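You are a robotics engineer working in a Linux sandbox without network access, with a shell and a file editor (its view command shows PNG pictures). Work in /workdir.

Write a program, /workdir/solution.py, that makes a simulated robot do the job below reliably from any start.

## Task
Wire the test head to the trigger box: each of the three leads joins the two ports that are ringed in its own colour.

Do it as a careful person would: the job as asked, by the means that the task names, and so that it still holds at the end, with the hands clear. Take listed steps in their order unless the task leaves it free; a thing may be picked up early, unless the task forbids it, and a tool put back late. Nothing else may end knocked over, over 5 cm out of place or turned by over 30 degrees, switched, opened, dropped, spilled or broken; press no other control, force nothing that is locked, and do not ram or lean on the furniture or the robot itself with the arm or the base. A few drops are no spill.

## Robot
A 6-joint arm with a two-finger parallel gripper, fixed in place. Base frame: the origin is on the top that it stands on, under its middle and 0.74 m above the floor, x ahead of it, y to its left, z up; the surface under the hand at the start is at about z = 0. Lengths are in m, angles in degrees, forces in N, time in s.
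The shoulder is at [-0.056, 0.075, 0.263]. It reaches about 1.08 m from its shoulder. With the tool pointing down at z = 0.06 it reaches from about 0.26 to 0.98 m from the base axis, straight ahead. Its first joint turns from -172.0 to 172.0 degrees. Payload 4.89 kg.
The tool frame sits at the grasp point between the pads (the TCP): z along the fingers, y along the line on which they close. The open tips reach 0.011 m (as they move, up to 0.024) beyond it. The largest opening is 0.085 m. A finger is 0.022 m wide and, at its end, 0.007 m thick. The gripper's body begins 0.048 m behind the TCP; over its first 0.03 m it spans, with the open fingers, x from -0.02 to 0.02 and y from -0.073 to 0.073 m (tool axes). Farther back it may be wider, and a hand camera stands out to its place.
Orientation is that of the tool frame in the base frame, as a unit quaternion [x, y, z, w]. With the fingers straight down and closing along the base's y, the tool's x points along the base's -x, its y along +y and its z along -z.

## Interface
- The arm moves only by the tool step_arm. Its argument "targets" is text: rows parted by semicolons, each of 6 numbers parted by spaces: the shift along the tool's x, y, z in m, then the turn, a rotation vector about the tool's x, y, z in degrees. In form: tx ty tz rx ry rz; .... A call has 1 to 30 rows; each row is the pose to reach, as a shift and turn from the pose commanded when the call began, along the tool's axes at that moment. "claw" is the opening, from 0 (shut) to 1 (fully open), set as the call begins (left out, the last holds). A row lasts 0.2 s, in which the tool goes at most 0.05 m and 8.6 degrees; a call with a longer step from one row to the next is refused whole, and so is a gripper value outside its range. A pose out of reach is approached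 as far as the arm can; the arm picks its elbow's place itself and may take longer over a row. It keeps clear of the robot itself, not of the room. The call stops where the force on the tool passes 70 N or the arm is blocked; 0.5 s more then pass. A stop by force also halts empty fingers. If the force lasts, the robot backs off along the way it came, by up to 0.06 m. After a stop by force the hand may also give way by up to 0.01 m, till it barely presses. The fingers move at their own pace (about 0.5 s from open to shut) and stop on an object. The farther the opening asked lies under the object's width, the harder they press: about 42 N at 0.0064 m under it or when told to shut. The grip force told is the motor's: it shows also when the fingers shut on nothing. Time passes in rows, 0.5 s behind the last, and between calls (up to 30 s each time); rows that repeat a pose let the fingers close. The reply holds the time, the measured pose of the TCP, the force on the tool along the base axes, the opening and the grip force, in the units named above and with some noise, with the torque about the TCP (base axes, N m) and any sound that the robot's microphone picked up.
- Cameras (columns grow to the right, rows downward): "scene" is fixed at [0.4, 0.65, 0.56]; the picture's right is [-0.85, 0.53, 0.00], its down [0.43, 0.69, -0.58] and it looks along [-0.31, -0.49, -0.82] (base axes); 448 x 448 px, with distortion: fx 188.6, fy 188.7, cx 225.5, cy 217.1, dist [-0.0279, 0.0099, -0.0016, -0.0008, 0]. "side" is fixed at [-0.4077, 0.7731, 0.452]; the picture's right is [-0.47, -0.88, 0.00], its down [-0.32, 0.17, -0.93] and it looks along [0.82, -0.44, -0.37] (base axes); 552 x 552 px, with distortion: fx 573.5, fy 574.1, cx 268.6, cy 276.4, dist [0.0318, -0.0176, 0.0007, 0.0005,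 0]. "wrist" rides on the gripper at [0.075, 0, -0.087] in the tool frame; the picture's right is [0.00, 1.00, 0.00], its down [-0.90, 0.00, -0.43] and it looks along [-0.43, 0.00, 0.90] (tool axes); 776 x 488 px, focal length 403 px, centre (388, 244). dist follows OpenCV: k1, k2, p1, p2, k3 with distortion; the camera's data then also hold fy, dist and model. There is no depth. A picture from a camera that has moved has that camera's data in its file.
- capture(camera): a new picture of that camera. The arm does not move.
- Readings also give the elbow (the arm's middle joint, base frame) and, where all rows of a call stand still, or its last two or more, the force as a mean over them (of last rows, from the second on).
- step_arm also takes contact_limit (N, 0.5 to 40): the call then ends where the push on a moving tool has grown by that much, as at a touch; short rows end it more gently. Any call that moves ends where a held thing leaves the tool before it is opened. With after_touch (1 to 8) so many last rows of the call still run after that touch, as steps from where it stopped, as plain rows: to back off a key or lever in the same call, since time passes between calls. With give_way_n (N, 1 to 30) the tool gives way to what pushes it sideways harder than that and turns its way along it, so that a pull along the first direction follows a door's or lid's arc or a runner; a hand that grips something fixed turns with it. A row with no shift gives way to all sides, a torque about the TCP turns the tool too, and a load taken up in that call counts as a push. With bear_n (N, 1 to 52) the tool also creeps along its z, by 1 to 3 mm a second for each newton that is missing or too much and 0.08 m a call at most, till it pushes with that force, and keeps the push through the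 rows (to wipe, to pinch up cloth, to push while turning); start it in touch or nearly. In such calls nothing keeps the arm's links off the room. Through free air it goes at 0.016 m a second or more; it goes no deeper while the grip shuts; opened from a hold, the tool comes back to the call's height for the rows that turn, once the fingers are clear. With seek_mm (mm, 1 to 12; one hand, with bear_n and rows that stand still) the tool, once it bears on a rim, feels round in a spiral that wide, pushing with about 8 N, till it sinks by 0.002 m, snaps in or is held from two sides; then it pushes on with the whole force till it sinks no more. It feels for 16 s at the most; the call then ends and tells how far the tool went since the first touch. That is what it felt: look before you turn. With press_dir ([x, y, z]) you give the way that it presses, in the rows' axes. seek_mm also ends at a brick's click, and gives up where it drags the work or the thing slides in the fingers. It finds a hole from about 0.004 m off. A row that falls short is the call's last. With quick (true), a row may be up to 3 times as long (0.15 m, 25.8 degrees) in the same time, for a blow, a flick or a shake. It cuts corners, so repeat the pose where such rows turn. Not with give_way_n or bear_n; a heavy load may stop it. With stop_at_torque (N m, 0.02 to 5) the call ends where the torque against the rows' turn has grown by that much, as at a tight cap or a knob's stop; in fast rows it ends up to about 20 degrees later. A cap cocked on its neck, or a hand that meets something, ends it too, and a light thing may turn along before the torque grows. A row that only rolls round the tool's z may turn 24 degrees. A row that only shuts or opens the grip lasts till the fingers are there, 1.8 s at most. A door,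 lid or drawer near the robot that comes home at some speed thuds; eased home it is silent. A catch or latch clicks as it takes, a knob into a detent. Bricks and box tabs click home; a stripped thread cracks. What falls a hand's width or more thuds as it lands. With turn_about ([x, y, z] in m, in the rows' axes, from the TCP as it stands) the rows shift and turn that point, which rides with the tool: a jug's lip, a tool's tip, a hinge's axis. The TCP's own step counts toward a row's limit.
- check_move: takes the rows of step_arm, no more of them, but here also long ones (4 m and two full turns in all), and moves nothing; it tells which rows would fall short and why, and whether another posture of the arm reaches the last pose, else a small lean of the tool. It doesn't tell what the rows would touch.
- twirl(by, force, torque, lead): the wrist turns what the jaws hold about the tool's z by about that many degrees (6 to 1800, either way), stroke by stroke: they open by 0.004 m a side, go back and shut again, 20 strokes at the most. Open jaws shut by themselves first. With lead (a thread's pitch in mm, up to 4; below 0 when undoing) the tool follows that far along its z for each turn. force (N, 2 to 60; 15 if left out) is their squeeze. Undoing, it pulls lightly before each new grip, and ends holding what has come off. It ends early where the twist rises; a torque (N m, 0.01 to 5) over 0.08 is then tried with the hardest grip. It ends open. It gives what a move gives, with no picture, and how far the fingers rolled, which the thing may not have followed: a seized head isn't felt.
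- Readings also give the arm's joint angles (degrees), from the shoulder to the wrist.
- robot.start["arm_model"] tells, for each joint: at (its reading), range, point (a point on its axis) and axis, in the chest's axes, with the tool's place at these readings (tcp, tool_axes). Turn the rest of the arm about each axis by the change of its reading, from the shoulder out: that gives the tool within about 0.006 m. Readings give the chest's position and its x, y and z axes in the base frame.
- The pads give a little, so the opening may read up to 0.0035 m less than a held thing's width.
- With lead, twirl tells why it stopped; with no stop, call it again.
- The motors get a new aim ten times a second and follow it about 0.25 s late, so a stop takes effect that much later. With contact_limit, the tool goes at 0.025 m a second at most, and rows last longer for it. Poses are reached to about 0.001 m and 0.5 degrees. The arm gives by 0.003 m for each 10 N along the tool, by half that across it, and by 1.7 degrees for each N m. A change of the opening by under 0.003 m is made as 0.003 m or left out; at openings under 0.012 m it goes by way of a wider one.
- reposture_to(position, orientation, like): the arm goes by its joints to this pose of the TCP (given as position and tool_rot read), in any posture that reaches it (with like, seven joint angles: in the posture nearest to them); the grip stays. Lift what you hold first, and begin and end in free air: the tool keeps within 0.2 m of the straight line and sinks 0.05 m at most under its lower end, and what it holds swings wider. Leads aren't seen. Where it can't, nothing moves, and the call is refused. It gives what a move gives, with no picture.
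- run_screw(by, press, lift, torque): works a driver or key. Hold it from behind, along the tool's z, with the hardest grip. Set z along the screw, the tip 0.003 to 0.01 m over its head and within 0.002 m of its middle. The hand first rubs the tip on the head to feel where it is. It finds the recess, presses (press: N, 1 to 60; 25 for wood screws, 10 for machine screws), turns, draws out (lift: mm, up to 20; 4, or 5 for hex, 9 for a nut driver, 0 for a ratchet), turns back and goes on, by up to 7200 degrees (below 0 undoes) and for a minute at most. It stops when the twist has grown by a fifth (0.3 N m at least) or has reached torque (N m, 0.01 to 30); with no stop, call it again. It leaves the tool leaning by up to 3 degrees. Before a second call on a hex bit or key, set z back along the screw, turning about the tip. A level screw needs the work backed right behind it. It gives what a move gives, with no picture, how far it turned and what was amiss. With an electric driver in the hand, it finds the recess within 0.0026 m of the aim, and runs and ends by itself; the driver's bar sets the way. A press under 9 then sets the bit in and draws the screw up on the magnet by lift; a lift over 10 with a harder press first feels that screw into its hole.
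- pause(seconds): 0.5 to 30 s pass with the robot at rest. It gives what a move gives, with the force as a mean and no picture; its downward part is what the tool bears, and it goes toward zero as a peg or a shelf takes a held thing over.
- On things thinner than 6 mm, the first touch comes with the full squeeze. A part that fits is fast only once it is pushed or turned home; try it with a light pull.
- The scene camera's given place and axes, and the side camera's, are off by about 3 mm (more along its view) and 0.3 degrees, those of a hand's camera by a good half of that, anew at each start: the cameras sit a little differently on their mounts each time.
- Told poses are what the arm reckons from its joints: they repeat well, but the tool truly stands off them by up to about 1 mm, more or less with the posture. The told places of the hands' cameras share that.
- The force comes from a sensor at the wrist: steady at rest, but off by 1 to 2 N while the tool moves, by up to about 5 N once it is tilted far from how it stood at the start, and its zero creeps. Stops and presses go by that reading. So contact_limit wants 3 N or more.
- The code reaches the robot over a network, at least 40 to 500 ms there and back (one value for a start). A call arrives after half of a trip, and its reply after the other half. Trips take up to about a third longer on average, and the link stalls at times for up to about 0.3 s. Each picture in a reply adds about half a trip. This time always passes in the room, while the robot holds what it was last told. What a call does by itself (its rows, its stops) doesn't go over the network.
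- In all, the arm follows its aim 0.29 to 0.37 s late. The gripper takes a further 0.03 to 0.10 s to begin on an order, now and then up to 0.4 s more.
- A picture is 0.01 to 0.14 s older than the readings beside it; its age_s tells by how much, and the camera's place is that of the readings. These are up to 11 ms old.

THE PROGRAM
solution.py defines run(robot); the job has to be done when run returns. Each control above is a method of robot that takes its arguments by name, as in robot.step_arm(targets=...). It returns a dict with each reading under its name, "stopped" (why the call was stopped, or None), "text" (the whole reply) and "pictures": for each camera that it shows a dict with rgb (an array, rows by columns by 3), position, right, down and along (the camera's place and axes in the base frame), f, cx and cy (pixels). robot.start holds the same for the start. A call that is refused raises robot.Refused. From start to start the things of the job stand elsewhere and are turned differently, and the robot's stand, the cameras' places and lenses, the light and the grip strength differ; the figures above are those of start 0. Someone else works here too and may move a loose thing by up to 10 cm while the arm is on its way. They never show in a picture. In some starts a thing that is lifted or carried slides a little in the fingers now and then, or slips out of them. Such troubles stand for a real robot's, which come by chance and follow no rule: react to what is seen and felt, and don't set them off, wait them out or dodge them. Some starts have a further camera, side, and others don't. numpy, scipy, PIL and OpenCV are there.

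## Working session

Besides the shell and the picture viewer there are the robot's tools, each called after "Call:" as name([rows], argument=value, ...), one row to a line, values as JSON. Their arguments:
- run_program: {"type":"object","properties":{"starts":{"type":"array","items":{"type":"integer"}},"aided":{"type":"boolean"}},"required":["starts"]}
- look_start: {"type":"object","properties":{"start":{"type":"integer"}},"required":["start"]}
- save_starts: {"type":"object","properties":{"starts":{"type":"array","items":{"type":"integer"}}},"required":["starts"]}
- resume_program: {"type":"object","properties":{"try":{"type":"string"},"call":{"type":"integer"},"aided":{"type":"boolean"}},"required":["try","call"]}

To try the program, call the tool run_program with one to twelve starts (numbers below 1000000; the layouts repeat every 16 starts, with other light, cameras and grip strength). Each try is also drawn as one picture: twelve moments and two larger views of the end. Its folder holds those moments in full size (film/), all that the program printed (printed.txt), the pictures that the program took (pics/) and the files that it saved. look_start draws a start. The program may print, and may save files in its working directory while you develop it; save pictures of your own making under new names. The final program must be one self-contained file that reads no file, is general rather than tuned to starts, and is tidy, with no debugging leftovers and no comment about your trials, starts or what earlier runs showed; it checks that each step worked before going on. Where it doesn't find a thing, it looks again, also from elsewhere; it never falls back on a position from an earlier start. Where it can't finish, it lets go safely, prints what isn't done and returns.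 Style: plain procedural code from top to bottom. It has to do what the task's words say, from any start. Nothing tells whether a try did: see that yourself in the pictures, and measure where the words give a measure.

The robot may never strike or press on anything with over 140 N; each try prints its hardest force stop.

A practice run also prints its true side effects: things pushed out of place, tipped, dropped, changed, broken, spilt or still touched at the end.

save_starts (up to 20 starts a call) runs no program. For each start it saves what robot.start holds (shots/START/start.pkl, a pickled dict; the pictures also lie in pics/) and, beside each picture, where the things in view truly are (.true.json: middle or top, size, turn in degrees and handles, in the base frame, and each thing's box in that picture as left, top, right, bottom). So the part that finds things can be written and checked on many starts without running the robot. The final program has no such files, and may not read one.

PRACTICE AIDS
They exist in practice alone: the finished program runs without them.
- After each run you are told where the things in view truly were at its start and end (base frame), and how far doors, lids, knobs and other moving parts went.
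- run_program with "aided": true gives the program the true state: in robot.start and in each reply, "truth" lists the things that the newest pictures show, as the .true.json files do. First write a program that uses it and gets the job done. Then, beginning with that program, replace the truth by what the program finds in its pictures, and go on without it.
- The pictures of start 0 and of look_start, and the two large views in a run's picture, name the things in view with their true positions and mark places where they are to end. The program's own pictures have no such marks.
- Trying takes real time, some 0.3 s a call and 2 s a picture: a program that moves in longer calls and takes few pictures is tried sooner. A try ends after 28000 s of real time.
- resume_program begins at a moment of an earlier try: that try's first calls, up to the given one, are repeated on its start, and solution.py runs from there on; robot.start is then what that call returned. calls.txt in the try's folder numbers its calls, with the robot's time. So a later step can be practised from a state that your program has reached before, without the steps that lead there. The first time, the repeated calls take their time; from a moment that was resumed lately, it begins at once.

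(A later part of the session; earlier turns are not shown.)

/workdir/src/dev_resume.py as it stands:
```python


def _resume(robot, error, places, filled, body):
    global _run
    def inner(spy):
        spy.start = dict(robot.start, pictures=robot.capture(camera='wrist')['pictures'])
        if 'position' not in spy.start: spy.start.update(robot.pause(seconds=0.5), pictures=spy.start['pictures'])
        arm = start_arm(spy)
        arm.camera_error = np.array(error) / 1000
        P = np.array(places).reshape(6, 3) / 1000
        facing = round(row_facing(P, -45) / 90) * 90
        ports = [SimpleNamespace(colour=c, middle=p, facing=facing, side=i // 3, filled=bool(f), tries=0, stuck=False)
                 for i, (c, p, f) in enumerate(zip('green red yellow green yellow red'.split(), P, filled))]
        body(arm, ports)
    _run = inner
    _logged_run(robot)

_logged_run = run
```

Call:
run_program(starts=[40,44,47], aided=true)

```text
start 40: the program ran to its end; ended at 215 s after 162 calls; force stops 0; side effects: none; picture: runs/013_start40/film.png
truly, at the start (base frame, m): red lead middle [0.458, -0.214, 0.003]; red plug middle [0.691, -0.307, 0.008], turned -167.0 degrees; red plug middle [0.292, -0.402, 0.008], turned -167.0 degrees; green lead middle [0.513, -0.272, 0.003]; green plug middle [0.659, -0.406, 0.008], turned 174.0 degrees; green plug middle [0.344, -0.375, 0.008], turned 174.0 degrees; yellow lead middle [0.514, -0.3, 0.003]; yellow plug middle [0.624, -0.392, 0.008], turned 179.0 degrees; yellow plug middle [0.402, -0.389, 0.008], turned 179.0 degrees; grating plate middle [0.155, -0.353, 0.009], turned 180.0 degrees; lens plate middle [0.155, -0.278, 0.009], turned 180.0 degrees; projector leaflet middle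 [0.015, -0.517, 0.133], turned 180.0 degrees
truly, at the end (base frame, m): red lead middle [0.463, -0.275, 0.018]; red plug middle [0.615, -0.432, 0.051], turned 180.0 degrees; red plug middle [0.315, -0.432, 0.05], turned -180.0 degrees; green lead middle [0.559, -0.311, 0.023]; green plug middle [0.695, -0.434, 0.051], turned 180.0 degrees; green plug middle [0.425, -0.434, 0.05], turned -180.0 degrees; yellow lead middle [0.454, -0.337, 0.032]; yellow plug middle [0.535, -0.434, 0.051], turned 180.0 degrees; yellow plug middle [0.37, -0.434, 0.049], turned 179.0 degrees; grating plate middle [0.155, -0.353, 0.009], turned 180.0 degrees; lens plate middle [0.155, -0.278, 0.009], turned 180.0 degrees; projector leaflet middle [0.015, -0.517, 0.133], turned 180.0 degrees; cracked filter middle [0.155, -0.203, 0.009], turned 180.0 degrees; rod thumb nut middle [0.045, -0.353, 0.008], turned 0.0 degrees
 or is held from two sides
#108 t=140 r=540 insert home off [ 2.7 -0.3  0.4] F [-0.8, 1.7, -0.4]
#113 t=145 r=549 survey g[ 660.4 -405.6]263,0.95 r[ 691.7 -307.1]284,0.98
#113 t=145 r=549 choose <red [ 691.7 -307.1    7.5] 284 | err [-0.8  0.7 -0.5] yaw 1.4 tilt 90> [red0]
#116 t=148 r=553 find_again <red [ 690.7 -308.7    7.5] 284 | err [ 0.6 -0.7 -0.5] yaw 0.9 tilt 90>
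#116 t=148 r=553 way_in [5.1 0.2 0. ]
#123 t=156 r=564 find_again <red [ 690.4 -309.2    7.5] 284 | err [ 1.  -1.  -0.5] yaw 0.6 tilt 90>
#125 t=159 r=569 take grip(lean 0 offset [-5.4 -0.  22.7] depth 0.006)
#128 t=164 r=582 carry True
#129 t=164 r=591 in hand [ 0.7 -0.1  0.8] pitch -1.2 match 0.98 pic 31 open (0.016, 32.1) expected  | err [ 0.7 -0.4 -0.5] yaw -0.8 tilt 91
#129 t=164 r=591 check_grip True
#131 t=177 r=628     step_arm position: [0.6154, -0.4319, 0.0739] | wrist_force: [-0.4, 1.9, 0.2] | mean force: [-1.01, 8.21, 0.75] | opening: 0.016 | finger_force: 31.6 | the tool went since the first touch: [0.0008, -0.0095, 0.0013] | heard: snap | stopped in row 2: it sank and bears again, or is held from two sides
#131 t=177 r=628 insert home off [2.4 0.6 0.8] F [-0.4, 1.9, 0.2]
#136 t=182 r=645 survey g[ 660.5 -405.3]260,0.95
#136 t=182 r=645 choose <green [ 660.5 -405.3    7.5] 260 | err [-0.5  1.3 -0.5] yaw 1.7 tilt 90> [green0]
#139 t=185 r=661 find_again <green [ 659.  -406.1    7.5] 259 | err [ 0.6  0.  -0.5] yaw 0.9 tilt 90>
#139 t=185 r=661 way_in None
#144 t=191 r=689 find_again <green [ 658.4 -407.     7.5] 259 | err [ 1.6 -0.4 -0.5] yaw 0.7 tilt 90>
#147 t=195 r=700 take grip(lean 20 offset [-3.6  0.  23.4] depth 0.0015)
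#150 t=200 r=725 carry True
#151 t=200 r=747 in hand [ 0.8 -0.1  0.2] pitch 0.6 match 0.85 pic 35 open (0.016, 32.2) expected  | err [ 1.1 -0.7 -0.3] yaw 0.0 tilt 90
#151 t=200 r=747 check_grip True
#153 t=206 r=773     step_arm position: [0.6952, -0.4263, 0.0724] | wrist_force: [-1.4, 2.7, 0.5] | mean force: [-1.94, 10.86, 1.21] | opening: 0.016 | finger_force: 31.7 | the tool went since the first touch: [0.0005, -0.0105, 0.0014] | heard: snap | stopped in row 2: it sank and bears again, or is held from two sides
#153 t=206 r=773 insert home off [2.9 0.5 0.7] F [-1.4, 2.7, 0.5]
#154 t=208 r=778 survey 
#158 t=211 r=813 gap_at green0 -0.1
#158 t=211 r=813 gap_at red0 -0.2
#158 t=211 r=813 gap_at yellow0 -0.7
#161 t=213 r=840 gap_at green1 0.1
#161 t=213 r=840 gap_at yellow1 0.0
#161 t=213 r=840 gap_at red1 0.1
#161 t=213 r=840 survey 
#162 t=215 r=843 end

start 44: the program ran to its end; ended at 729 s after 437 calls; force stops 0; side effects: none; picture: runs/013_start44/film.png
truly, at the start (base frame, m): red lead middle [0.693, -0.191, 0.004]; red plug middle [0.907, -0.316, 0.008], turned -175.0 degrees; red plug middle [0.499, -0.353, 0.008], turned -175.0 degrees; green lead middle [0.66, -0.188, 0.003]; green plug middle [0.77, -0.354, 0.008], turned 159.0 degrees; green plug middle [0.471, -0.245, 0.008], turned 160.0 degrees; yellow lead middle [0.582, -0.26, 0.004]; yellow plug middle [0.728, -0.273, 0.008], turned -144.0 degrees; yellow plug middle [0.549, -0.404, 0.008], turned -144.0 degrees; cracked filter middle [0.355, -0.203, 0.009], turned 180.0 degrees; lens plate middle [0.355, -0.278, 0.009], turned 180.0 degrees; grating plate middle [0.355, -0.353, 0.009], turned 180.0 degrees; rod thumb nut middle [0.245, -0.353, 0.008], turned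 0.0 degrees; rod thumb nut middle [0.185, -0.353, 0.008], turned 0.0 degrees; projector leaflet middle [0.215, -0.517, 0.133], turned 180.0 degrees
truly, at the end (base frame, m): red lead middle [0.696, -0.291, 0.018]; red plug middle [0.815, -0.433, 0.05], turned 179.0 degrees; red plug middle [0.515, -0.433, 0.05], turned -180.0 degrees; green lead middle [0.746, -0.281, 0.015]; green plug middle [0.895, -0.372, 0.008], turned 177.0 degrees; green plug middle [0.625, -0.434, 0.05], turned -180.0 degrees; yellow lead middle [0.654, -0.332, 0.029]; yellow plug middle [0.735, -0.434, 0.05], turned 179.0 degrees; yellow plug middle [0.57, -0.434, 0.049], turned -180.0 degrees
 open (0.0159, 26.7) expected  | err [-0.9 -0.  -0. ] yaw -0.2 tilt 90
#393 t=657 r=2471 check_grip True
#394 t=660 r=2478     step_arm position: [0.8923, -0.406, 0.0674] | wrist_force: [-0.5, -0.1, -0.4] | opening: 0.0159 | finger_force: 26.9 | out of reach, approached as far as the arm can: row 5 (row 5: joint 3 at its end (1 is at the shoulder); short by 0.006 m and 0.0 degrees)
#394 t=660 r=2478 insert None off [-21.7  -1.7  -0.8] F [-0.5, -0.1, -0.4]
#398 t=668 r=2507 lay_down None
#403 t=676 r=2534 survey g[ 893.3 -368.4]268,0.95
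#403 t=676 r=2534 choose <green [ 893.3 -368.4    7.5] 268 | err [-2.1 -0.8 -0.5] yaw 0.7 tilt 90> [green0]
#404 t=676 r=2536     check_move would fall short: row 1 (row 1: joint 3 at its end (1 is at the shoulder); short by 0.006 m and 0.0 degrees; no clear posture reaches the last pose from here; it does with the tool turned by [-1.0, -30.0, 0.0] degrees about the base axes)
#406 t=681 r=2542     step_arm position: [0.8869, -0.4045, 0.1327] | wrist_force: [-0.4, -0.1, -0.2] | opening: 0.0293 | finger_force: 0.1 | out of reach, approached as far as the arm can: row 4 (row 4: joint 3 at its end (1 is at the shoulder); short by 0.006 m and 0.0 degrees)
#407 t=681 r=2554 find_again <green [ 893.3 -368.3    7.5] 267 | err [-2.1 -0.9 -0.5] yaw -0.1 tilt 90>
#407 t=681 r=2554 way_in None
#412 t=688 r=2576 find_again <green [ 893.2 -368.7    7.5] 267 | err [-1.7 -1.  -0.5] yaw -0.2 tilt 90>
#414 t=692 r=2585 take grip(lean 0 offset [-5.9 -0.  18.4] depth 0.0015)
#417 t=698 r=2602 carry True
#418 t=698 r=2614 in hand [ 0.8 -0.9 -0.7] pitch -2.1 match 0.96 pic 84 open (0.0159, 26.6) expected  | err [-1.3 -0.1 -0.4] yaw -0.2 tilt 91
#418 t=698 r=2614 check_grip True
#419 t=700 r=2622     step_arm position: [0.8926, -0.4051, 0.0679] | wrist_force: [-0.2, -0.6, -0.9] | opening: 0.0159 | finger_force: 26.6 | out of reach, approached as far as the arm can: row 5 (row 5: joint 3 at its end (1 is at the shoulder); short by 0.006 m and 0.0 degrees)
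#419 t=700 r=2622 insert None off [-21.8  -1.4  -0.9] F [-0.2, -0.6, -0.9]
#423 t=709 r=2654 lay_down None
#428 t=716 r=2683 survey g[ 894.3 -369. ]268,0.96
#431 t=720 r=2699 gap_at green0 None
#431 t=720 r=2699 gap_at red0 0.5
#431 t=720 r=2700 gap_at yellow0 -0.1
#434 t=724 r=2717 gap_at green1 0.2
#434 t=724 r=2717 gap_at yellow1 -0.0
#434 t=724 r=2717 gap_at red1 0.4
#437 t=729 r=2733 survey g[ 894.6 -369.5]268,0.96
Not done: the green lead is not home in the left unit.
#437 t=729 r=2733 end

start 47: the program ran to its end; ended at 426 s after 284 calls; force stops 0; side effects: none; picture: runs/013_start47/film.png
truly, at the start (base frame, m): red lead middle [0.204, 0.487, 0.003]; red plug middle [0.317, 0.71, 0.008], turned -82.0 degrees; red plug middle [0.376, 0.304, 0.008], turned -82.0 degrees; green lead middle [0.24, 0.533, 0.003]; green plug middle [0.396, 0.655, 0.008], turned -105.0 degrees; green plug middle [0.317, 0.357, 0.008], turned -100.0 degrees; yellow lead middle [0.291, 0.442, 0.003]; yellow plug middle [0.366, 0.564, 0.008], turned -82.0 degrees; yellow plug middle [0.395, 0.344, 0.008], turned -82.0 degrees; projector leaflet middle [0.517, 0.015, 0.133], turned -90.0 degrees; rod thumb nut middle [0.353, 0.045, 0.008], turned 90.0 degrees; grating plate middle [0.353, 0.155, 0.009], turned -90.0 degrees; rod thumb nut middle [0.353, -0.015, 0.008], turned 90.0 degrees; lens plate middle [0.278, 0.155, 0.009], turned -90.0 degrees; cracked filter middle [0.203, 0.155, 0.009], turned -90.0 degrees; scrap tray middle [0.313, -0.145, 0.011], turned -90.0 degrees
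truly, at the end (base frame, m): red lead middle [0.273, 0.47, 0.018]; red plug middle [0.432, 0.615, 0.051], turned -90.0 degrees; red plug middle [0.432, 0.315, 0.05], turned -90.0 degrees; green lead middle [0.311, 0.557, 0.021]; green plug middle [0.434, 0.695, 0.05], turned -89.0 degrees; green plug middle [0.434, 0.425, 0.049], turned -89.0 degrees; yellow lead middle [0.337, 0.454, 0.031]; yellow plug middle [0.434, 0.535, 0.051], turned -91.0 degrees; yellow plug middle [0.434, 0.37, 0.05], turned -90.0 degrees; grating plate middle [0.353, 0.155, 0.009], turned -90.0 degrees; lens plate middle [0.278, 0.155, 0.009], turned -90.0 degrees; projector leaflet middle [0.517, 0.015, 0.133], turned -90.0 degrees; cracked filter middle [0.203, 0.155, 0.009], turned -90.0 degrees; rod thumb nut middle [0.353, 0.045, 0.008], turned 90.0 degrees; rod thumb nut middle [0.353, -0.015, 0.008], turned 90.0 degrees
ain, or is held from two sides
#230 t=340 r=1169 insert home off [0.2 0.4 0.9] F [-3.3, -0.4, -0.9]
#235 t=347 r=1200 survey r[317.5 710. ]10,0.95 y[363.8 565.3]0,0.97
#235 t=347 r=1200 choose <yellow [363.8 565.3   7.5] 0 | err [-0.7  0.3 -0.5] yaw 0.5 tilt 90> [yellow0]
#238 t=350 r=1222 find_again <yellow [363.8 564.6   7.5] 0 | err [-0.7 -0.4 -0.5] yaw 0.5 tilt 90>
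#238 t=350 r=1222 way_in None
#243 t=357 r=1249 find_again <yellow [364.3 564.7   7.5] 0 | err [-0.2 -0.3 -0.5] yaw 0.3 tilt 90>
#245 t=361 r=1262 take grip(lean 0 offset [-4.4 -0.  19.2] depth 0.0015)
#248 t=367 r=1283 carry True
#249 t=367 r=1296 in hand [ 0.9 -0.9 -1.1] pitch 0.4 match 0.93 pic 53 open (0.016, 41.8) expected  | err [-0.  -0.2  0.5] yaw 0.1 tilt 90
#249 t=367 r=1296 check_grip True
#251 t=374 r=1325     step_arm position: [0.4303, 0.5353, 0.0707] | wrist_force: [-4.3, -0.9, -0.1] | mean force: [-10.79, -0.09, 0.53] | opening: 0.016 | finger_force: 41.4 | the tool went since the first touch: [0.011, -0.0002, 0.0012] | heard: snap | stopped in row 2: it sank and bears again, or is held from two sides
#251 t=374 r=1325 insert home off [1.4 0.5 0.6] F [-4.3, -0.9, -0.1]
#256 t=380 r=1355 survey r[316.9 709.5]9,0.89
#256 t=380 r=1355 choose <red [316.9 709.5   7.5] 9 | err [-1.1 -0.5 -0.5] yaw 0.7 tilt 90> [red0]
#259 t=384 r=1378 find_again <red [317.8 709.4   7.5] 9 | err [-0.2 -0.7 -0.5] yaw 0.7 tilt 90>
#259 t=384 r=1379 way_in [-1.4  8.9  0. ]
#266 t=394 r=1429 find_again <red [318.5 709.7   7.5] 9 | err [ 0.5 -0.5 -0.5] yaw 0.6 tilt 90>
#268 t=398 r=1443 take grip(lean 0 offset [-5.5  0.  22.9] depth 0.006)
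#272 t=406 r=1478 carry True
#273 t=406 r=1494 in hand [ 1.4 -0.7 -1.5] pitch 2.5 match 0.98 pic 57 open (0.016, 41.9) expected  | err [ 0.5  0.5 -0.7] yaw 0.2 tilt 90
#273 t=406 r=1494 check_grip True
#275 t=414 r=1520     step_arm position: [0.4297, 0.6155, 0.0748] | wrist_force: [-4.0, -0.9, 0.6] | mean force: [-10.12, 0.21, 0.61] | opening: 0.016 | finger_force: 42.2 | the tool went since the first touch: [0.0084, 0.0001, 0.0019] | heard: snap | stopped in row 2: it sank and bears again, or is held from two sides
#275 t=414 r=1520 insert home off [1.7 0.7 1.5] F [-4.0, -0.9, 0.6]
#276 t=416 r=1527 survey 
#280 t=420 r=1549 gap_at green0 0.4
#280 t=420 r=1549 gap_at red0 0.3
#280 t=420 r=1549 gap_at yellow0 -0.2
#283 t=424 r=1569 gap_at green1 0.8
#283 t=424 r=1569 gap_at yellow1 -0.3
#283 t=424 r=1569 gap_at red1 0.4
#283 t=424 r=1569 survey 
#284 t=426 r=1574 end
```

```bash
cd /workdir; ls; wc -l src/*; cat build.sh; cat res.sh
```

```text
base.py
build.sh
geo.py
lib.py
lib_old.py
mont.py
pics
res.sh
runs
shots
solution.py
src
start0
t_cal.py
t_chk.py
t_col.py
t_lay.py
t_prof.py
t_start.py
t_zoom.py
v
   94 src/a_head.py
  297 src/b_see.py
  104 src/c_arm.py
  117 src/d_ports.py
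   19 src/dev_cal.py
   14 src/dev_dbg.py
   66 src/dev_log.py
   14 src/dev_ports.py
   23 src/dev_reach.py
   18 src/dev_resume.py
   72 src/e_choose.py
  176 src/f_take.py
  161 src/g_plug.py
 1175 total
#!/bin/sh
cd /workdir
cat src/a_head.py src/b_see.py src/c_arm.py src/d_ports.py src/e_choose.py src/f_take.py src/g_plug.py > lib.py
if [ "$1" = final ]; then cp lib.py solution.py; else cat lib.py src/dev_log.py > solution.py; fi
python -c "import solution"
#!/bin/sh
cd /workdir; ./build.sh; cat src/dev_resume.py >> solution.py; cat >> solution.py
```

```bash
cd /workdir; cat src/a_head.py src/b_see.py
```

```text
"""Wire the test head to the trigger box.

The hand camera finds the six ringed ports and the six plugs. Each plug is taken by
its sides, measured in the fingers, pressed into its port and checked there.
Lengths are in m, angles in degrees, forces in N.
"""
import itertools
from types import SimpleNamespace

import cv2
import numpy as np
from numpy.lib.stride_tricks import sliding_window_view
from scipy.optimize import least_squares
from scipy.spatial.transform import Rotation

COLOURS = ('red', 'green', 'yellow')
UNITS = ('left unit', 'right unit')
UP = np.array([0.0, 0.0, 1.0])

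# A plug: a rounded body with a metal nose ahead and a cone behind, where the cord leaves.
BODY_LENGTH, BODY_WIDTH, BODY_HEIGHT = 0.030, 0.016, 0.015
BODY_ROUNDING = {'red': 0.004, 'green': 0.002, 'yellow': 0.002}
NOSE_LENGTH = 0.012
CONE_LENGTH, CONE_RADII = 0.011, (0.005, 0.003)
CORD_RADIUS = 0.0025

# A port: the middle line of its ring, and the ring's width.
RING_RADIUS, RING_WIDTH = 0.01485, 0.0045
CASE_ABOVE_PORT = 0.038         # how far the housings rise above their ports, with a margin

# The hand.
FULL_OPENING = 0.085
WORK_OPENING = 0.029            # straddles a plug and keeps clear of its neighbours
TIP_REACH = 0.0245              # of the nearly shut fingers, beyond the TCP
PAD_HALF_WIDTH = 0.011
TRAVEL_HEIGHT = 0.13            # of the TCP: the fingertips pass over housings and leads
SEARCH_HEIGHT = 0.33            # the same, where it isn't known yet what stands on the bench
ROOMY_RADIUS = 0.52             # this far from the base axis, the arm is clear of its own body

# How far behind the body's middle the pads close, and how far they open beforehand.
BY_BODY = SimpleNamespace(setback=0.005, opening=WORK_OPENING)
BY_CONE = SimpleNamespace(setback=0.028, opening=WORK_OPENING)
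BY_CORD = SimpleNamespace(setback=0.04, opening=0.017)

# Heights of the fingertips over a plug's underside.
DEEP_GRIP = 0.0015
SHALLOW_GRIP = 0.006            # passes over a cord that lies beside the plug
HOVER = 0.017

# Plugging in.
SEAT = 0.0148                   # a seated plug's middle stands this far before its ring
SEAT_TOLERANCE = 0.002
LOOSE_GAP = 0.0065              # a plug that stands farther out isn't in the port
STANDOFF = 0.04                 # from its seat, where a held plug is looked at
TOUCH_FORCE = 6
PRESS_FORCE = 30
TRIES_PER_PORT = 6


# ---------------------------------------------------------------- geometry

def unit(vectors):
    return vectors / np.maximum(np.linalg.norm(vectors, axis=-1, keepdims=True), 1e-12)


def direction(yaw):
    return np.array([np.cos(np.radians(yaw)), np.sin(np.radians(yaw)), 0.0])


def yaw_of(vector):
    return np.degrees(np.arctan2(vector[1], vector[0]))


def wrap(angle):
    return (angle + 180.0) % 360.0 - 180.0


def on_bench(point):
    """Where the middle of a plug would be that lay on the bench under this point."""
    return np.array([point[0], point[1], BODY_HEIGHT / 2])


def level_axes(yaw, pitch=0.0):
    """Axes with x along the yaw, raised by the pitch, y to the left and z upward."""
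    level, tilt = direction(yaw), np.radians(pitch)
    return np.array([level * np.cos(tilt) + UP * np.sin(tilt), direction(yaw + 90),
                     UP * np.cos(tilt) - level * np.sin(tilt)]).T


def hand_axes(yaw, lean=0.0):
    """Tool axes: fingers down, camera looking along the yaw, wrist leaning back by lean."""
    return level_axes(yaw, lean) @ np.diag([-1.0, 1.0, -1.0])


# ---------------------------------------------------------------- pictures

def make_view(picture):
    """A hand-camera picture with its camera, and for each colour four images.

    maps: the colour's strength, about 0 on the bench and 1 on a lead; cover: how far a pixel
    is covered by that colour; others: how far it is covered by one of the other two;
    hidden: where a plug of that colour may be hidden.
    """
    rgb = cv2.GaussianBlur(picture['rgb'].astype(np.float32), (0, 0), 0.7)
    warm = np.log((rgb[..., 0] + 6) / (rgb[..., 1] + 6)) - 0.1
    unblue = np.log((rgb[..., 1] + 6) / (rgb[..., 2] + 6)) - 0.18
    maps = {'red': warm / 0.95, 'green': -warm / 0.9,
            'yellow': (unblue + 0.5 * np.minimum(warm, 0)) / 1.05}
    cover = {colour: np.clip((maps[colour] - 0.3) / 0.5, 0, 1) for colour in COLOURS}
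    others = {colour: np.maximum(*[cover[c] for c in COLOURS if c != colour]) for colour in COLOURS}
    hidden = {colour: cv2.dilate(others[colour], np.ones((3, 3))) > 0.3 for colour in COLOURS}
    axes = np.array([picture['right'], picture['down'], picture['along']], float).T
    return SimpleNamespace(
        rgb=rgb, maps=maps, cover=cover, others=others, hidden=hidden,
        eye=np.array(picture['position'], float), axes=Rotation.from_matrix(axes).as_matrix(),
        f=picture['f'], centre=np.array([picture['cx'], picture['cy']]) - 0.5)


def project(view, points):
    local = (points - view.eye) @ view.axes
    return view.f * local[..., :2] / np.maximum(local[..., 2:], 1e-3) + view.centre


def rays(view, pixels):
    flat = (np.asarray(pixels, float) - view.centre) / view.f
    return np.concatenate([flat, np.ones_like(flat[..., :1])], -1) @ view.axes.T


def on_plane(view, pixels, point, normal):
    ray = rays(view, pixels)
    return view.eye + ray * ((point - view.eye) @ normal / (ray @ normal))[..., None]


def pixels_per_metre(view, point):
    return view.f / ((point - view.eye) @ view.axes[:, 2])


def sample(view, image, points):
    """The image's values at a two-dimensional array of points in the room."""
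    pixels = project(view, points).astype(np.float32)
    return cv2.remap(image, pixels[..., 0], pixels[..., 1], cv2.INTER_LINEAR)


def patch_of(middle, yaw, lengthwise, crosswise, cell):
    """A grid of points on a level rectangle, whose sides are ranges along and across the yaw."""
    along, across = np.meshgrid(np.arange(*lengthwise, cell), np.arange(*crosswise, cell))
    return middle + along[..., None] * direction(yaw) + across[..., None] * direction(yaw + 90)


# ---------------------------------------------------------------- seeing ports

def spot_rings(view):
    """Coloured rings on a dark ground, as (colour, middle). Their size gives their distance."""
    grey = view.rgb.mean(axis=2)
    rings = []
    for colour in COLOURS:
        strength = cv2.GaussianBlur(view.maps[colour], (0, 0), 0.6)
        for level in (0.2, 0.35, 0.5):
            contours, links = cv2.findContours((strength > level).astype(np.uint8),
                                               cv2.RETR_CCOMP, cv2.CHAIN_APPROX_NONE)
            for hole, link in zip(contours, links[0] if contours else []):
                if link[3] < 0 or len(hole) < 20:
                    continue
                rim = contours[link[3]]
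                middle, size, _ = cv2.fitEllipse(rim)
                hole_middle, hole_size, _ = cv2.fitEllipse(hole)
                roundness = cv2.contourArea(rim) / (np.pi / 4 * size[0] * size[1] + 1e-6)
                if not (0.55 < max(hole_size) / max(size) < 0.9 and abs(roundness - 1) < 0.06
                        and np.linalg.norm(np.subtract(middle, hole_middle)) < 0.08 * max(size)):
                    continue
                inside = cv2.drawContours(np.zeros(grey.shape, np.uint8), [hole], 0, 1, -1)
                if np.median(grey[inside > 0]) > 0.75 * np.percentile(grey, 75):
                    continue
                ray = unit(rays(view, middle))
                edges = [unit(rays(view, outline[:, 0])) for outline in (rim, hole)]
                spread = np.mean([np.percentile(np.arccos(edge @ ray), 97) for edge in edges])
                point = view.eye + ray * RING_RADIUS / np.tan(spread)
                known = any(c == colour and unit(p - view.eye) @ ray > np.cos(spread)
                            for c, p in rings)
                if 0.0 < point[2] < 0.13 and not known:
                    rings.append((colour, point))
    return rings


def measure_ring(view, colour, middle, facing):
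    """The exact middle of a ring on an upright face, or None if too little of it shows."""
    red, green, blue = np.moveaxis(view.rgb, 2, 0)
    tint = {'red': red - green, 'green': green - red, 'yellow': green - blue}[colour]
    normal = direction(facing)
    turns = np.linspace(0, 2 * np.pi, 60, endpoint=False)[:, None]
    spokes = np.cos(turns) * direction(facing + 90) + np.sin(turns) * UP
    radii = RING_RADIUS + np.linspace(-1.4, 1.4, 57) * RING_WIDTH
    for _ in range(4):
        profiles = sample(view, tint, middle + spokes[:, None] * radii[:, None])
        profiles = profiles - np.percentile(profiles, 20, axis=1, keepdims=True)
        peaks = np.percentile(profiles, 85, axis=1, keepdims=True)
        band = np.clip((profiles / np.maximum(peaks, 1) - 0.3) / 0.4, 0, 1)
        widths = band.sum(axis=1) * (radii[1] - radii[0])
        good = (peaks[:, 0] > 0.4 * np.median(peaks)) & (abs(widths / RING_WIDTH - 1) < 0.3)
        if good.sum() < 30:
            return None
        band_radii = band[good] @ radii / band[good].sum(axis=1)
        pixels = project(view, middle + spokes[good] * band_radii[:, None])

        def misfit(point):
            offsets = on_plane(view, pixels, point, normal) - point
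            return (np.linalg.norm(offsets, axis=1) - RING_RADIUS) * 1000

        fit = least_squares(misfit, middle, loss='soft_l1', f_scale=0.1, x_scale=0.001)
        middle = fit.x
    return middle if np.median(abs(fit.fun)) < 0.3 else None


def hide_ring(view, port):
    """Keep a port's ring from being taken for a part of the plug that stands in it."""
    turns = np.linspace(0, 2 * np.pi, 40)[:, None]
    spokes = np.cos(turns) * direction(port.facing + 90) + np.sin(turns) * UP
    rim = project(view, port.middle + (RING_RADIUS + RING_WIDTH) * spokes)
    mask = cv2.fillConvexPoly(np.zeros(view.rgb.shape[:2], np.uint8), np.round(rim).astype(np.int32), 1)
    view.hidden[port.colour] |= cv2.dilate(mask, np.ones((7, 7))) > 0


# ---------------------------------------------------------------- seeing plugs

def plug_parts(colour):
    """Corner points of body, cone and a piece of cord, in the plug's axes (x toward the nose)."""
    rounding = BODY_ROUNDING[colour]
    outward = unit(np.array(list(itertools.product((-1, -0.4, -0.01, 0.01, 0.4, 1), repeat=3))))
    half = np.array([BODY_LENGTH, BODY_WIDTH, BODY_HEIGHT]) / 2
    body = np.sign(outward) * (half - rounding) + rounding * outward
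    turns = np.linspace(0, 2 * np.pi, 16, endpoint=False)

    def circle(x, radius):
        return np.c_[np.full(len(turns), x), radius * np.cos(turns), radius * np.sin(turns)]

    back, end = -half[0], -half[0] - CONE_LENGTH
    return (body, np.r_[circle(back, CONE_RADII[0]), circle(end, CONE_RADII[1])],
            np.r_[circle(end, CORD_RADIUS), circle(end - 0.012, CORD_RADIUS)])


PLUG_PARTS = {colour: plug_parts(colour) for colour in COLOURS}


def make_plug(colour, middle, yaw, pitch=0.0):
    return SimpleNamespace(colour=colour, middle=np.array(middle, float), yaw=yaw, pitch=pitch)


def plug_outlines(view, plug):
    axes = level_axes(plug.yaw, plug.pitch)
    outlines = []
    for part in PLUG_PARTS[plug.colour]:
        pixels = project(view, plug.middle + part @ axes.T)
        outlines.append(pixels[cv2.convexHull(pixels.astype(np.float32), returnPoints=False)[:, 0]])
    return outlines


def distance_outside(outlines, pixels):
    """How far each pixel lies outside the union of convex outlines (negative inside)."""
    distances = []
    for outline in outlines:
        sides = np.roll(outline, -1, axis=0) - outline
        normals = unit(np.c_[sides[:, 1], -sides[:, 0]])
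        distances.append((pixels @ normals.T - (normals * outline).sum(axis=1)).max(axis=1))
    return np.min(distances, axis=0)


def pixels_around(view, plug, margin):
    """Pixels near the plug that nothing hides: their places, cover and distance outside it."""
    outlines = plug_outlines(view, plug)
    corners = np.vstack(outlines[:2])
    size = view.rgb.shape[1::-1]
    low = np.clip(corners.min(axis=0) - margin, 0, size).astype(int)
    high = np.clip(corners.max(axis=0) + margin + 1, 0, size).astype(int)
    rows, columns = np.mgrid[low[1]:high[1], low[0]:high[0]].reshape(2, -1)
    pixels = np.c_[columns, rows][~view.hidden[plug.colour][rows, columns]]
    outside = distance_outside(outlines[:2], pixels)
    pixels, outside = pixels[outside < margin], outside[outside < margin]
    outside = np.minimum(outside, distance_outside(outlines[2:], pixels))
    return pixels, view.cover[plug.colour][pixels[:, 1], pixels[:, 0]], outside


def fit_plug(view, plug, doubts):
    """Fit the plug's outline, which may be swollen by a fraction of a pixel, to the view.

    doubts: how far off it may be along itself, sideways, in height, in yaw and in pitch.
    """
    axes = level_axes(plug.yaw)

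    def moved(steps):
        change = steps[:5] * doubts
        return make_plug(plug.colour, plug.middle + axes @ change[:3],
                         plug.yaw + change[3], plug.pitch + change[4])

    steps = np.zeros(6)
    for softness in (2.5, 2.5, 1.5, 1.0, 0.7):
        pixels, seen, outside = pixels_around(view, moved(steps), 4 * softness + 1)
        near = abs(outside) < 4 * softness + 1
        pixels, seen, outside = pixels[near], seen[near], outside[near] - 0.4 * steps[5]
        shifted = [distance_outside(plug_outlines(view, moved(steps + nudge)), pixels) - 0.4 * steps[5]
                   for nudge in 0.02 * np.eye(5, 6)]
        slopes = np.c_[(np.array(shifted) - outside).T / 0.02, np.full(len(pixels), -0.4)]
        change = np.zeros(6)
        for _ in range(5):
            edge = np.tanh(-(outside + slopes @ change) / (2 * softness))
            gradient = slopes * ((edge ** 2 - 1) / (4 * softness))[:, None]
            change -= np.linalg.solve(gradient.T @ gradient + np.eye(6),
                                      gradient.T @ (0.5 + 0.5 * edge - seen) + steps + change)
        steps = steps + change
    return moved(steps)


def plug_match(view, plug):
    """How well the view shows a plug there: near 1 if it does, under 0.6 if not."""
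    scale = pixels_per_metre(view, plug.middle)
    if scale <= 0:
        return 0.0
    _, seen, outside = pixels_around(view, plug, 0.005 * scale + 1)
    inner, outer = outside < -0.5, outside > 0.001 * scale + 0.5
    if inner.sum() < 0.35 * BODY_LENGTH * BODY_WIDTH * scale ** 2 or not outer.any():
        return 0.0
    return seen[inner].mean() - 2 * seen[outer].mean()


def turn_plug_to_fit(view, colour, middle):
    """The best of all yaws, and of all shifts by up to 15 mm, for a plug near that place."""
    cell = 0.0016 * pixels_per_metre(view, middle)
    reach, slack = 27, 9
    centre = project(view, middle)
    line = cell * np.arange(-reach - slack, reach + slack + 1)
    columns, rows = np.float32(np.meshgrid(centre[0] + line, centre[1] + line))
    own, others = (cv2.remap(image[colour], columns, rows, cv2.INTER_LINEAR)
                   for image in (view.cover, view.others))
    yaws = range(0, 360, 15)
    shapes = np.zeros((len(yaws), 2 * reach + 1, 2 * reach + 1), np.float32)
    for shape, yaw in zip(shapes, yaws):
        for outline in plug_outlines(view, make_plug(colour, middle, yaw)):
            cv2.fillConvexPoly(shape, np.round((outline - centre) / cell + reach).astype(np.int32), 1)
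    windows = sliding_window_view(2 * own - 1 + 0.9 * others, shapes.shape[1:])
    scores = np.tensordot(shapes, windows, ((1, 2), (2, 3)))
    best, row, column = np.unravel_index(np.argmax(scores), scores.shape)
    pixel = centre + cell * np.array([column - slack, row - slack])
    return make_plug(colour, on_plane(view, pixel, middle, UP), yaws[best])


def has_cord(view, plug):
    """Whether a thin cord of its colour leads away from the plug."""
    fan = np.array([direction(plug.yaw + 180 + turn) for turn in np.arange(-45, 45.1, 0.5)])
    radii = np.arange(0.032, 0.064, 0.003)
    arcs = plug.middle + radii[:, None, None] * fan
    shown = sample(view, np.ones_like(view.maps[plug.colour]), arcs).min(axis=1) > 0.5
    widths = (sample(view, view.maps[plug.colour], arcs) > 0.35).sum(axis=1) * radii * np.radians(0.5)
    crossed = sample(view, view.others[plug.colour], arcs).max(axis=1) > 0.3
    thin = (widths > 0) & (widths < 6 * CORD_RADIUS)
    return ((widths > 0) | crossed | ~shown).all() and thin.sum() >= 4


def spot_plugs(view, place, yaw, lengthwise, crosswise, colours=COLOURS):
    """The plugs that lie on a rectangle of the bench, the clearest first."""
    grid = patch_of(on_bench(place), yaw, lengthwise, crosswise, 0.002)
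    disc = cv2.getStructuringElement(cv2.MORPH_ELLIPSE, (9, 9)).astype(np.float32)
    plugs = []
    for colour in colours:
        ground = sample(view, view.cover[colour], grid)
        density = cv2.filter2D(ground, -1, disc / disc.sum())
        slabs = cv2.dilate(cv2.blur(ground, (21, 21)), np.ones((15, 15))) > 0.8
        density[slabs] = 0
        for _ in range(16):
            _, peak, _, (column, row) = cv2.minMaxLoc(density)
            if peak < 0.5:
                break
            cv2.circle(density, (column, row), 12, 0, -1)
            plug = turn_plug_to_fit(view, colour, grid[row, column])
            if plug_match(view, plug) < 0.3 or not has_cord(view, plug):
                continue
            plug = fit_plug(view, plug, (0.005, 0.005, 0.0001, 10, 0.2))
            plug.match = plug_match(view, plug)
            if plug.match > 0.7 and has_cord(view, plug):
                plugs.append(plug)
    return distinct(plugs)


def distinct(plugs):
    """The plugs, clearest first, without second sightings of the same one."""
    kept = []
    for plug in sorted(plugs, key=lambda p: -p.match):
        if not any(p.colour == plug.colour and np.linalg.norm(p.middle - plug.middle) < 0.025
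                   for p in kept):
            kept.append(plug)
    return kept
```

```bash
cd /workdir; cat src/c_arm.py src/d_ports.py src/e_choose.py
```

```text
# ---------------------------------------------------------------- moving the arm

def take_reading(arm, reply):
    arm.reply = reply
    arm.position = np.array(reply['position'], float)
    arm.axes = Rotation.from_quat(reply['tool_rot']).as_matrix()


def start_arm(robot):
    """The arm's state: its last reading, the pose last commanded, the camera's place on it."""
    arm = SimpleNamespace(robot=robot, camera_error=np.zeros(3))
    take_reading(arm, robot.start)
    arm.aim, arm.aim_axes = arm.position, arm.axes
    arm.camera = (np.array(robot.start['pictures']['wrist']['position']) - arm.position) @ arm.axes
    return arm


def row_to(arm, position, axes):
    turn = Rotation.from_matrix(arm.aim_axes.T @ axes).as_rotvec(degrees=True)
    return np.r_[(position - arm.aim) @ arm.aim_axes, turn]


def as_text(rows):
    return '; '.join(' '.join(f'{value:.5f}' for value in row) for row in rows)


def can_reach(arm, position, axes):
    return 'fall short' not in arm.robot.check_move(targets=as_text([row_to(arm, position, axes)]))['text']


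def send(arm, rows, **options):
    """Run the rows, and keep track of the commanded pose. True if the arm got there."""
    take_reading(arm, arm.robot.step_arm(targets=as_text(rows), **options))
    arm.aim = arm.aim + arm.aim_axes @ rows[-1][:3]
    arm.aim_axes = arm.aim_axes @ Rotation.from_rotvec(rows[-1][3:], degrees=True).as_matrix()
    miss = row_to(arm, arm.position, arm.axes)
    arrived = (not arm.reply['stopped'] and np.linalg.norm(miss[:3]) < 0.004
               and np.linalg.norm(miss[3:]) < 2.5)
    if not arrived or 'bear_n' in options:
        arm.aim, arm.aim_axes = arm.position, arm.axes
    return arrived


def move(arm, position, axes=None, speed=0.2, **options):
    """Go straight to a pose and come to rest there. False if something stopped the arm."""
    axes = arm.aim_axes if axes is None else axes
    while True:
        row = row_to(arm, position, axes)
        count = int(max(np.linalg.norm(row[:3]) / (0.2 * speed), np.linalg.norm(row[3:]) / 7)) + 1
        rows = [row * (i + 1) / count for i in range(min(count, 29))]
        if not send(arm, rows + rows[-1:], **options):
            return False
        if count <= 29:
            return True


def feel_way_to(arm, position, axes=None):
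    """Go slowly, and stop at a touch."""
    return move(arm, position, axes, speed=0.025, contact_limit=TOUCH_FORCE)


def set_opening(arm, opening):
    send(arm, [np.zeros(6)] * 2, claw=opening / FULL_OPENING)
    return arm.reply['opening']


def rise(arm, height=TRAVEL_HEIGHT):
    """Draw the hand back along its fingers, up to that height."""
    if arm.aim[2] > height - 0.005:
        return True
    back = -arm.aim_axes[:, 2]
    return (move(arm, arm.aim + back * (height - arm.aim[2]) / back[2], speed=0.1)
            or move(arm, arm.aim + UP * (height - arm.aim[2]), speed=0.1))


def travel(arm, position, axes, **options):
    """Go to a pose above the things on the bench, if need be by a detour round the robot's body."""
    rise(arm)
    if not can_reach(arm, position, axes):
        detour = (arm.aim + position) / 2
        detour[:2] *= max(1, ROOMY_RADIUS / np.linalg.norm(detour[:2]))
        move(arm, detour)
    return move(arm, position, axes, **options)


def look(arm):
    view = make_view(arm.robot.capture(camera='wrist')['pictures']['wrist'])
    view.eye = view.eye + arm.axes @ arm.camera_error
    return view


def look_at(arm, target, yaw, height, slant, lean=0.0, opening=FULL_OPENING):
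    """Look at a place from that high above it, the line of sight slanting along the yaw."""
    axes = hand_axes(yaw, lean)
    eye = target + height * (UP - np.tan(np.radians(slant)) * direction(yaw))
    travel(arm, eye - axes @ arm.camera, axes, claw=opening / FULL_OPENING)
    return look(arm)


def overview(arm, place, facing, lean=12):
    """A view of the ports around that place, and of the bench before them."""
    return look_at(arm, place, facing, height=0.34, slant=40, lean=lean)


# ---------------------------------------------------------------- finding the ports

def find_leads(arm):
    """Some plugs, to tell roughly where the work lies and which way it faces."""
    around = (-0.6, 0.6)
    view = make_view(arm.robot.start['pictures']['wrist'])
    plugs = spot_plugs(view, arm.position, 0, around, around)
    first = yaw_of(arm.position)
    for turn in (0, 35, -35, 70, -70, 105, -105, 140, -140):
        if len(plugs) < 3 and abs(first + turn) < 100:
            rise(arm, SEARCH_HEIGHT)
            place = ROOMY_RADIUS * direction(first + turn) + SEARCH_HEIGHT * UP
            travel(arm, place, hand_axes(first + turn), claw=1.0)
            plugs = distinct(plugs + spot_plugs(look(arm), place, 0, around, around))
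    return plugs


def row_facing(points, rough):
    """The yaw that looks square at a row of points, on the side of the rough yaw."""
    flat = np.array(points)[:, :2]
    across = np.linalg.svd(flat - flat.mean(axis=0))[2][1]
    return yaw_of(across * np.sign(across @ direction(rough)[:2]))


def pair_rings(rings, facing):
    """Ports from two rings of each colour: the left one is on one unit, the right on the other."""
    left = direction(facing + 90)
    ports = []
    for colour in COLOURS:
        pair = sorted((p for c, p in rings if c == colour), key=lambda p: -p @ left)
        if len(pair) != 2:
            return None
        ports += [SimpleNamespace(colour=colour, middle=middle, facing=facing, side=side,
                                  filled=False, tries=0, stuck=False) for side, middle in enumerate(pair)]
    return sorted(ports, key=lambda port: -port.middle @ left)


def sight_ports(arm, plugs):
    """The six ports to within about a centimetre, seen from over the leads; or None."""
    rings = []
    for shift, turn in ((0, 0), (0, 0), (0.12, 0), (-0.12, 0), (0, 35), (0, -35), (0.22, 0), (-0.22, 0)):
        facing = yaw_of(sum(direction(plug.yaw) for plug in plugs))
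        place = np.mean([plug.middle for plug in plugs], axis=0) + 0.1 * direction(facing) + 0.04 * UP
        if len(rings) >= 3:
            points = [point for _, point in rings]
            facing = row_facing(points, facing)
            place += direction(facing) * np.median((points - place) @ direction(facing))
        place += shift * direction(facing + 90)
        rise(arm, SEARCH_HEIGHT)
        view = overview(arm, place, facing + turn)
        seen = spot_rings(view)
        rings = seen + [(colour, point) for colour, point in rings if not any(
            c == colour and np.linalg.norm(p - point) < 0.07 for c, p in seen)]
        for candidates in (seen, rings):
            if len(candidates) == 6:
                ports = pair_rings(candidates, row_facing([p for _, p in candidates], facing))
                if ports:
                    return ports
        plugs = distinct(plugs + spot_plugs(view, place, facing, (-0.35, 0), (-0.5, 0.5)))
    return None


def view_ring(arm, port, turn=0.0, lean=0.0):
    """Look at a port from close by, with its ring always at the same place before the hand."""
    axes = hand_axes(port.facing + turn, lean)
    move(arm, port.middle - axes @ [-0.06, 0.0, 0.085], axes)
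    view = look(arm)
    guesses = [point for colour, point in spot_rings(view)
               if colour == port.colour and np.linalg.norm(point - port.middle) < 0.05]
    return view, measure_ring(view, port.colour, (guesses + [port.middle])[0], port.facing)


def measure_ports(arm, ports):
    """Make the ports' places and facings exact. False if one of them can't be measured."""
    views = {}
    for port in ports:
        for turn, lean in ((0, 0), (0, 10), (15, 10), (-15, 10)):
            view, middle = view_ring(arm, port, turn, lean)
            if middle is not None:
                port.middle, views[port.colour, port.side] = middle, view
                break
        else:
            return False
    for side in (0, 1, 0, 1):
        row = [port for port in ports if port.side == side]
        facing = row_facing([port.middle for port in row], row[0].facing)
        for port in row:
            middle = measure_ring(views[port.colour, side], port.colour, port.middle, facing)
            port.middle, port.facing = port.middle if middle is None else middle, facing
    return True


def calibrate_camera(arm, ports):
    """Find how far the camera sits off its told place, by swinging the hand round one ring."""
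    port = ports[2]
    equations, sightings = [0.1 * np.eye(3, 6, 3)], [np.zeros(3)]
    for turn, lean in ((0, 0), (-35, 15), (0, 42), (35, 15)):
        _, middle = view_ring(arm, port, turn, lean)
        if middle is not None:
            equations.append(np.c_[np.eye(3), -arm.axes])
            sightings.append(middle)
    error = np.linalg.lstsq(np.vstack(equations), np.concatenate(sightings), rcond=None)[0][3:]
    arm.camera_error = arm.camera_error + error
    for port in ports:
        port.middle = port.middle + hand_axes(port.facing) @ error


def find_ports(arm):
    plugs = find_leads(arm)
    for _ in range(2 if plugs else 0):
        ports = sight_ports(arm, plugs)
        if ports and measure_ports(arm, ports):
            calibrate_camera(arm, ports)
            return ports
    return None


# ---------------------------------------------------------------- choosing the next plug

def before(port, points):
    """How far points lie before a port, to its left and above it."""
    local = (points - port.middle) @ level_axes(port.facing)
    return -local[..., 0], local[..., 1], local[..., 2]


def survey(arm, ports):
    """The plugs that are still loose, looked for from several places if need be."""
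    wanted = [port.colour for port in ports if not port.filled]
    middle, facing = np.mean([port.middle for port in ports], axis=0), ports[0].facing
    found = {colour: [] for colour in wanted}
    for shift, turn, lean in ((0, 0, 10), (-0.1, 0, -10), (0.15, 0, -10), (0, 30, 5), (0, -30, 5)):
        missing = [colour for colour in found if len(found[colour]) < wanted.count(colour)]
        if missing:
            view = overview(arm, middle + shift * direction(facing + 90), facing + turn, lean)
            for plug in spot_plugs(view, middle, facing, (-0.42, -0.02), (-0.45, 0.45), missing):
                found[plug.colour] = distinct(found[plug.colour] + [plug])
    return [plug for colour in found for plug in found[colour][:2]]


def pair_up(plugs, ports):
    """(plug, port) for each loose plug: a lead's left end goes to its left port."""
    pairs = []
    for colour in COLOURS:
        ends = [plug for plug in plugs if plug.colour == colour]
        free = [port for port in ports if port.colour == colour and not port.filled]
        options = [list(zip(*orders)) for orders in itertools.product(
            itertools.permutations(ends), itertools.permutations(free))]
        pairs += min(options, key=lambda option: sum(
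            before(port, plug.middle)[1] ** 2 for plug, port in option))
    return [(plug, port) for plug, port in pairs if port.tries < TRIES_PER_PORT]


def hindrance(plug, port, other):
    """How much this plug and its cord, once in the port, would be in the way of taking another."""
    out = -direction(port.facing)
    bend = port.middle + 0.1 * out
    tail = plug.middle - 0.15 * direction(plug.yaw)
    tail = tail + out * max(0, 0.22 - before(port, tail)[0])
    cord = np.r_[np.linspace(port.middle, bend, 20), np.linspace(bend, tail, 30)]
    gap = np.linalg.norm((cord - other.middle)[:, :2], axis=1).min()
    ahead, aside, _ = before(port, other.middle)
    covered = np.clip((0.035 - gap) / 0.02, 0, 1) * (2 if ahead > 0.11 else 1)
    cramped = np.clip((0.09 - ahead) / 0.03, 0, 1) * np.clip((0.07 - abs(aside)) / 0.03, 0, 1)
    return covered + 2 * cramped


def shoving(plug, port, plugs):
    """How badly a short, stiff lead would shove its loose end into other plugs as this end moves."""
    left = direction(port.facing + 90)
    cost = 0.0
    for end, other in itertools.permutations([p for p in plugs if p is not plug], 2):
        if end.colour == plug.colour:
            share = np.clip((0.3 - np.linalg.norm(end.middle - plug.middle)) / 0.12, 0, 0.7)
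            way = np.linspace(0, -share * before(port, plug.middle)[1], 12)[:, None] * left
            gaps = np.linalg.norm((end.middle + way - other.middle) * [1, 1, 0], axis=1)
            cost += 2 * np.clip((min(gaps[0], 0.05) - gaps.min()) / 0.02, 0, 1)
    return cost


def choose(pairs):
    """The first pair of the order in which the leads hinder each other least."""
    plugs = [plug for plug, _ in pairs]
    first = [shoving(plug, port, plugs) + 3 * max(port.tries - 1, 0) for plug, port in pairs]
    later = np.array([[hindrance(plug, port, other) for other in plugs] for plug, port in pairs])
    best = min(itertools.permutations(range(len(pairs))), key=lambda order: first[order[0]] + sum(
        later[pair] for pair in itertools.combinations(order, 2)))
    return pairs[best[0]]
```

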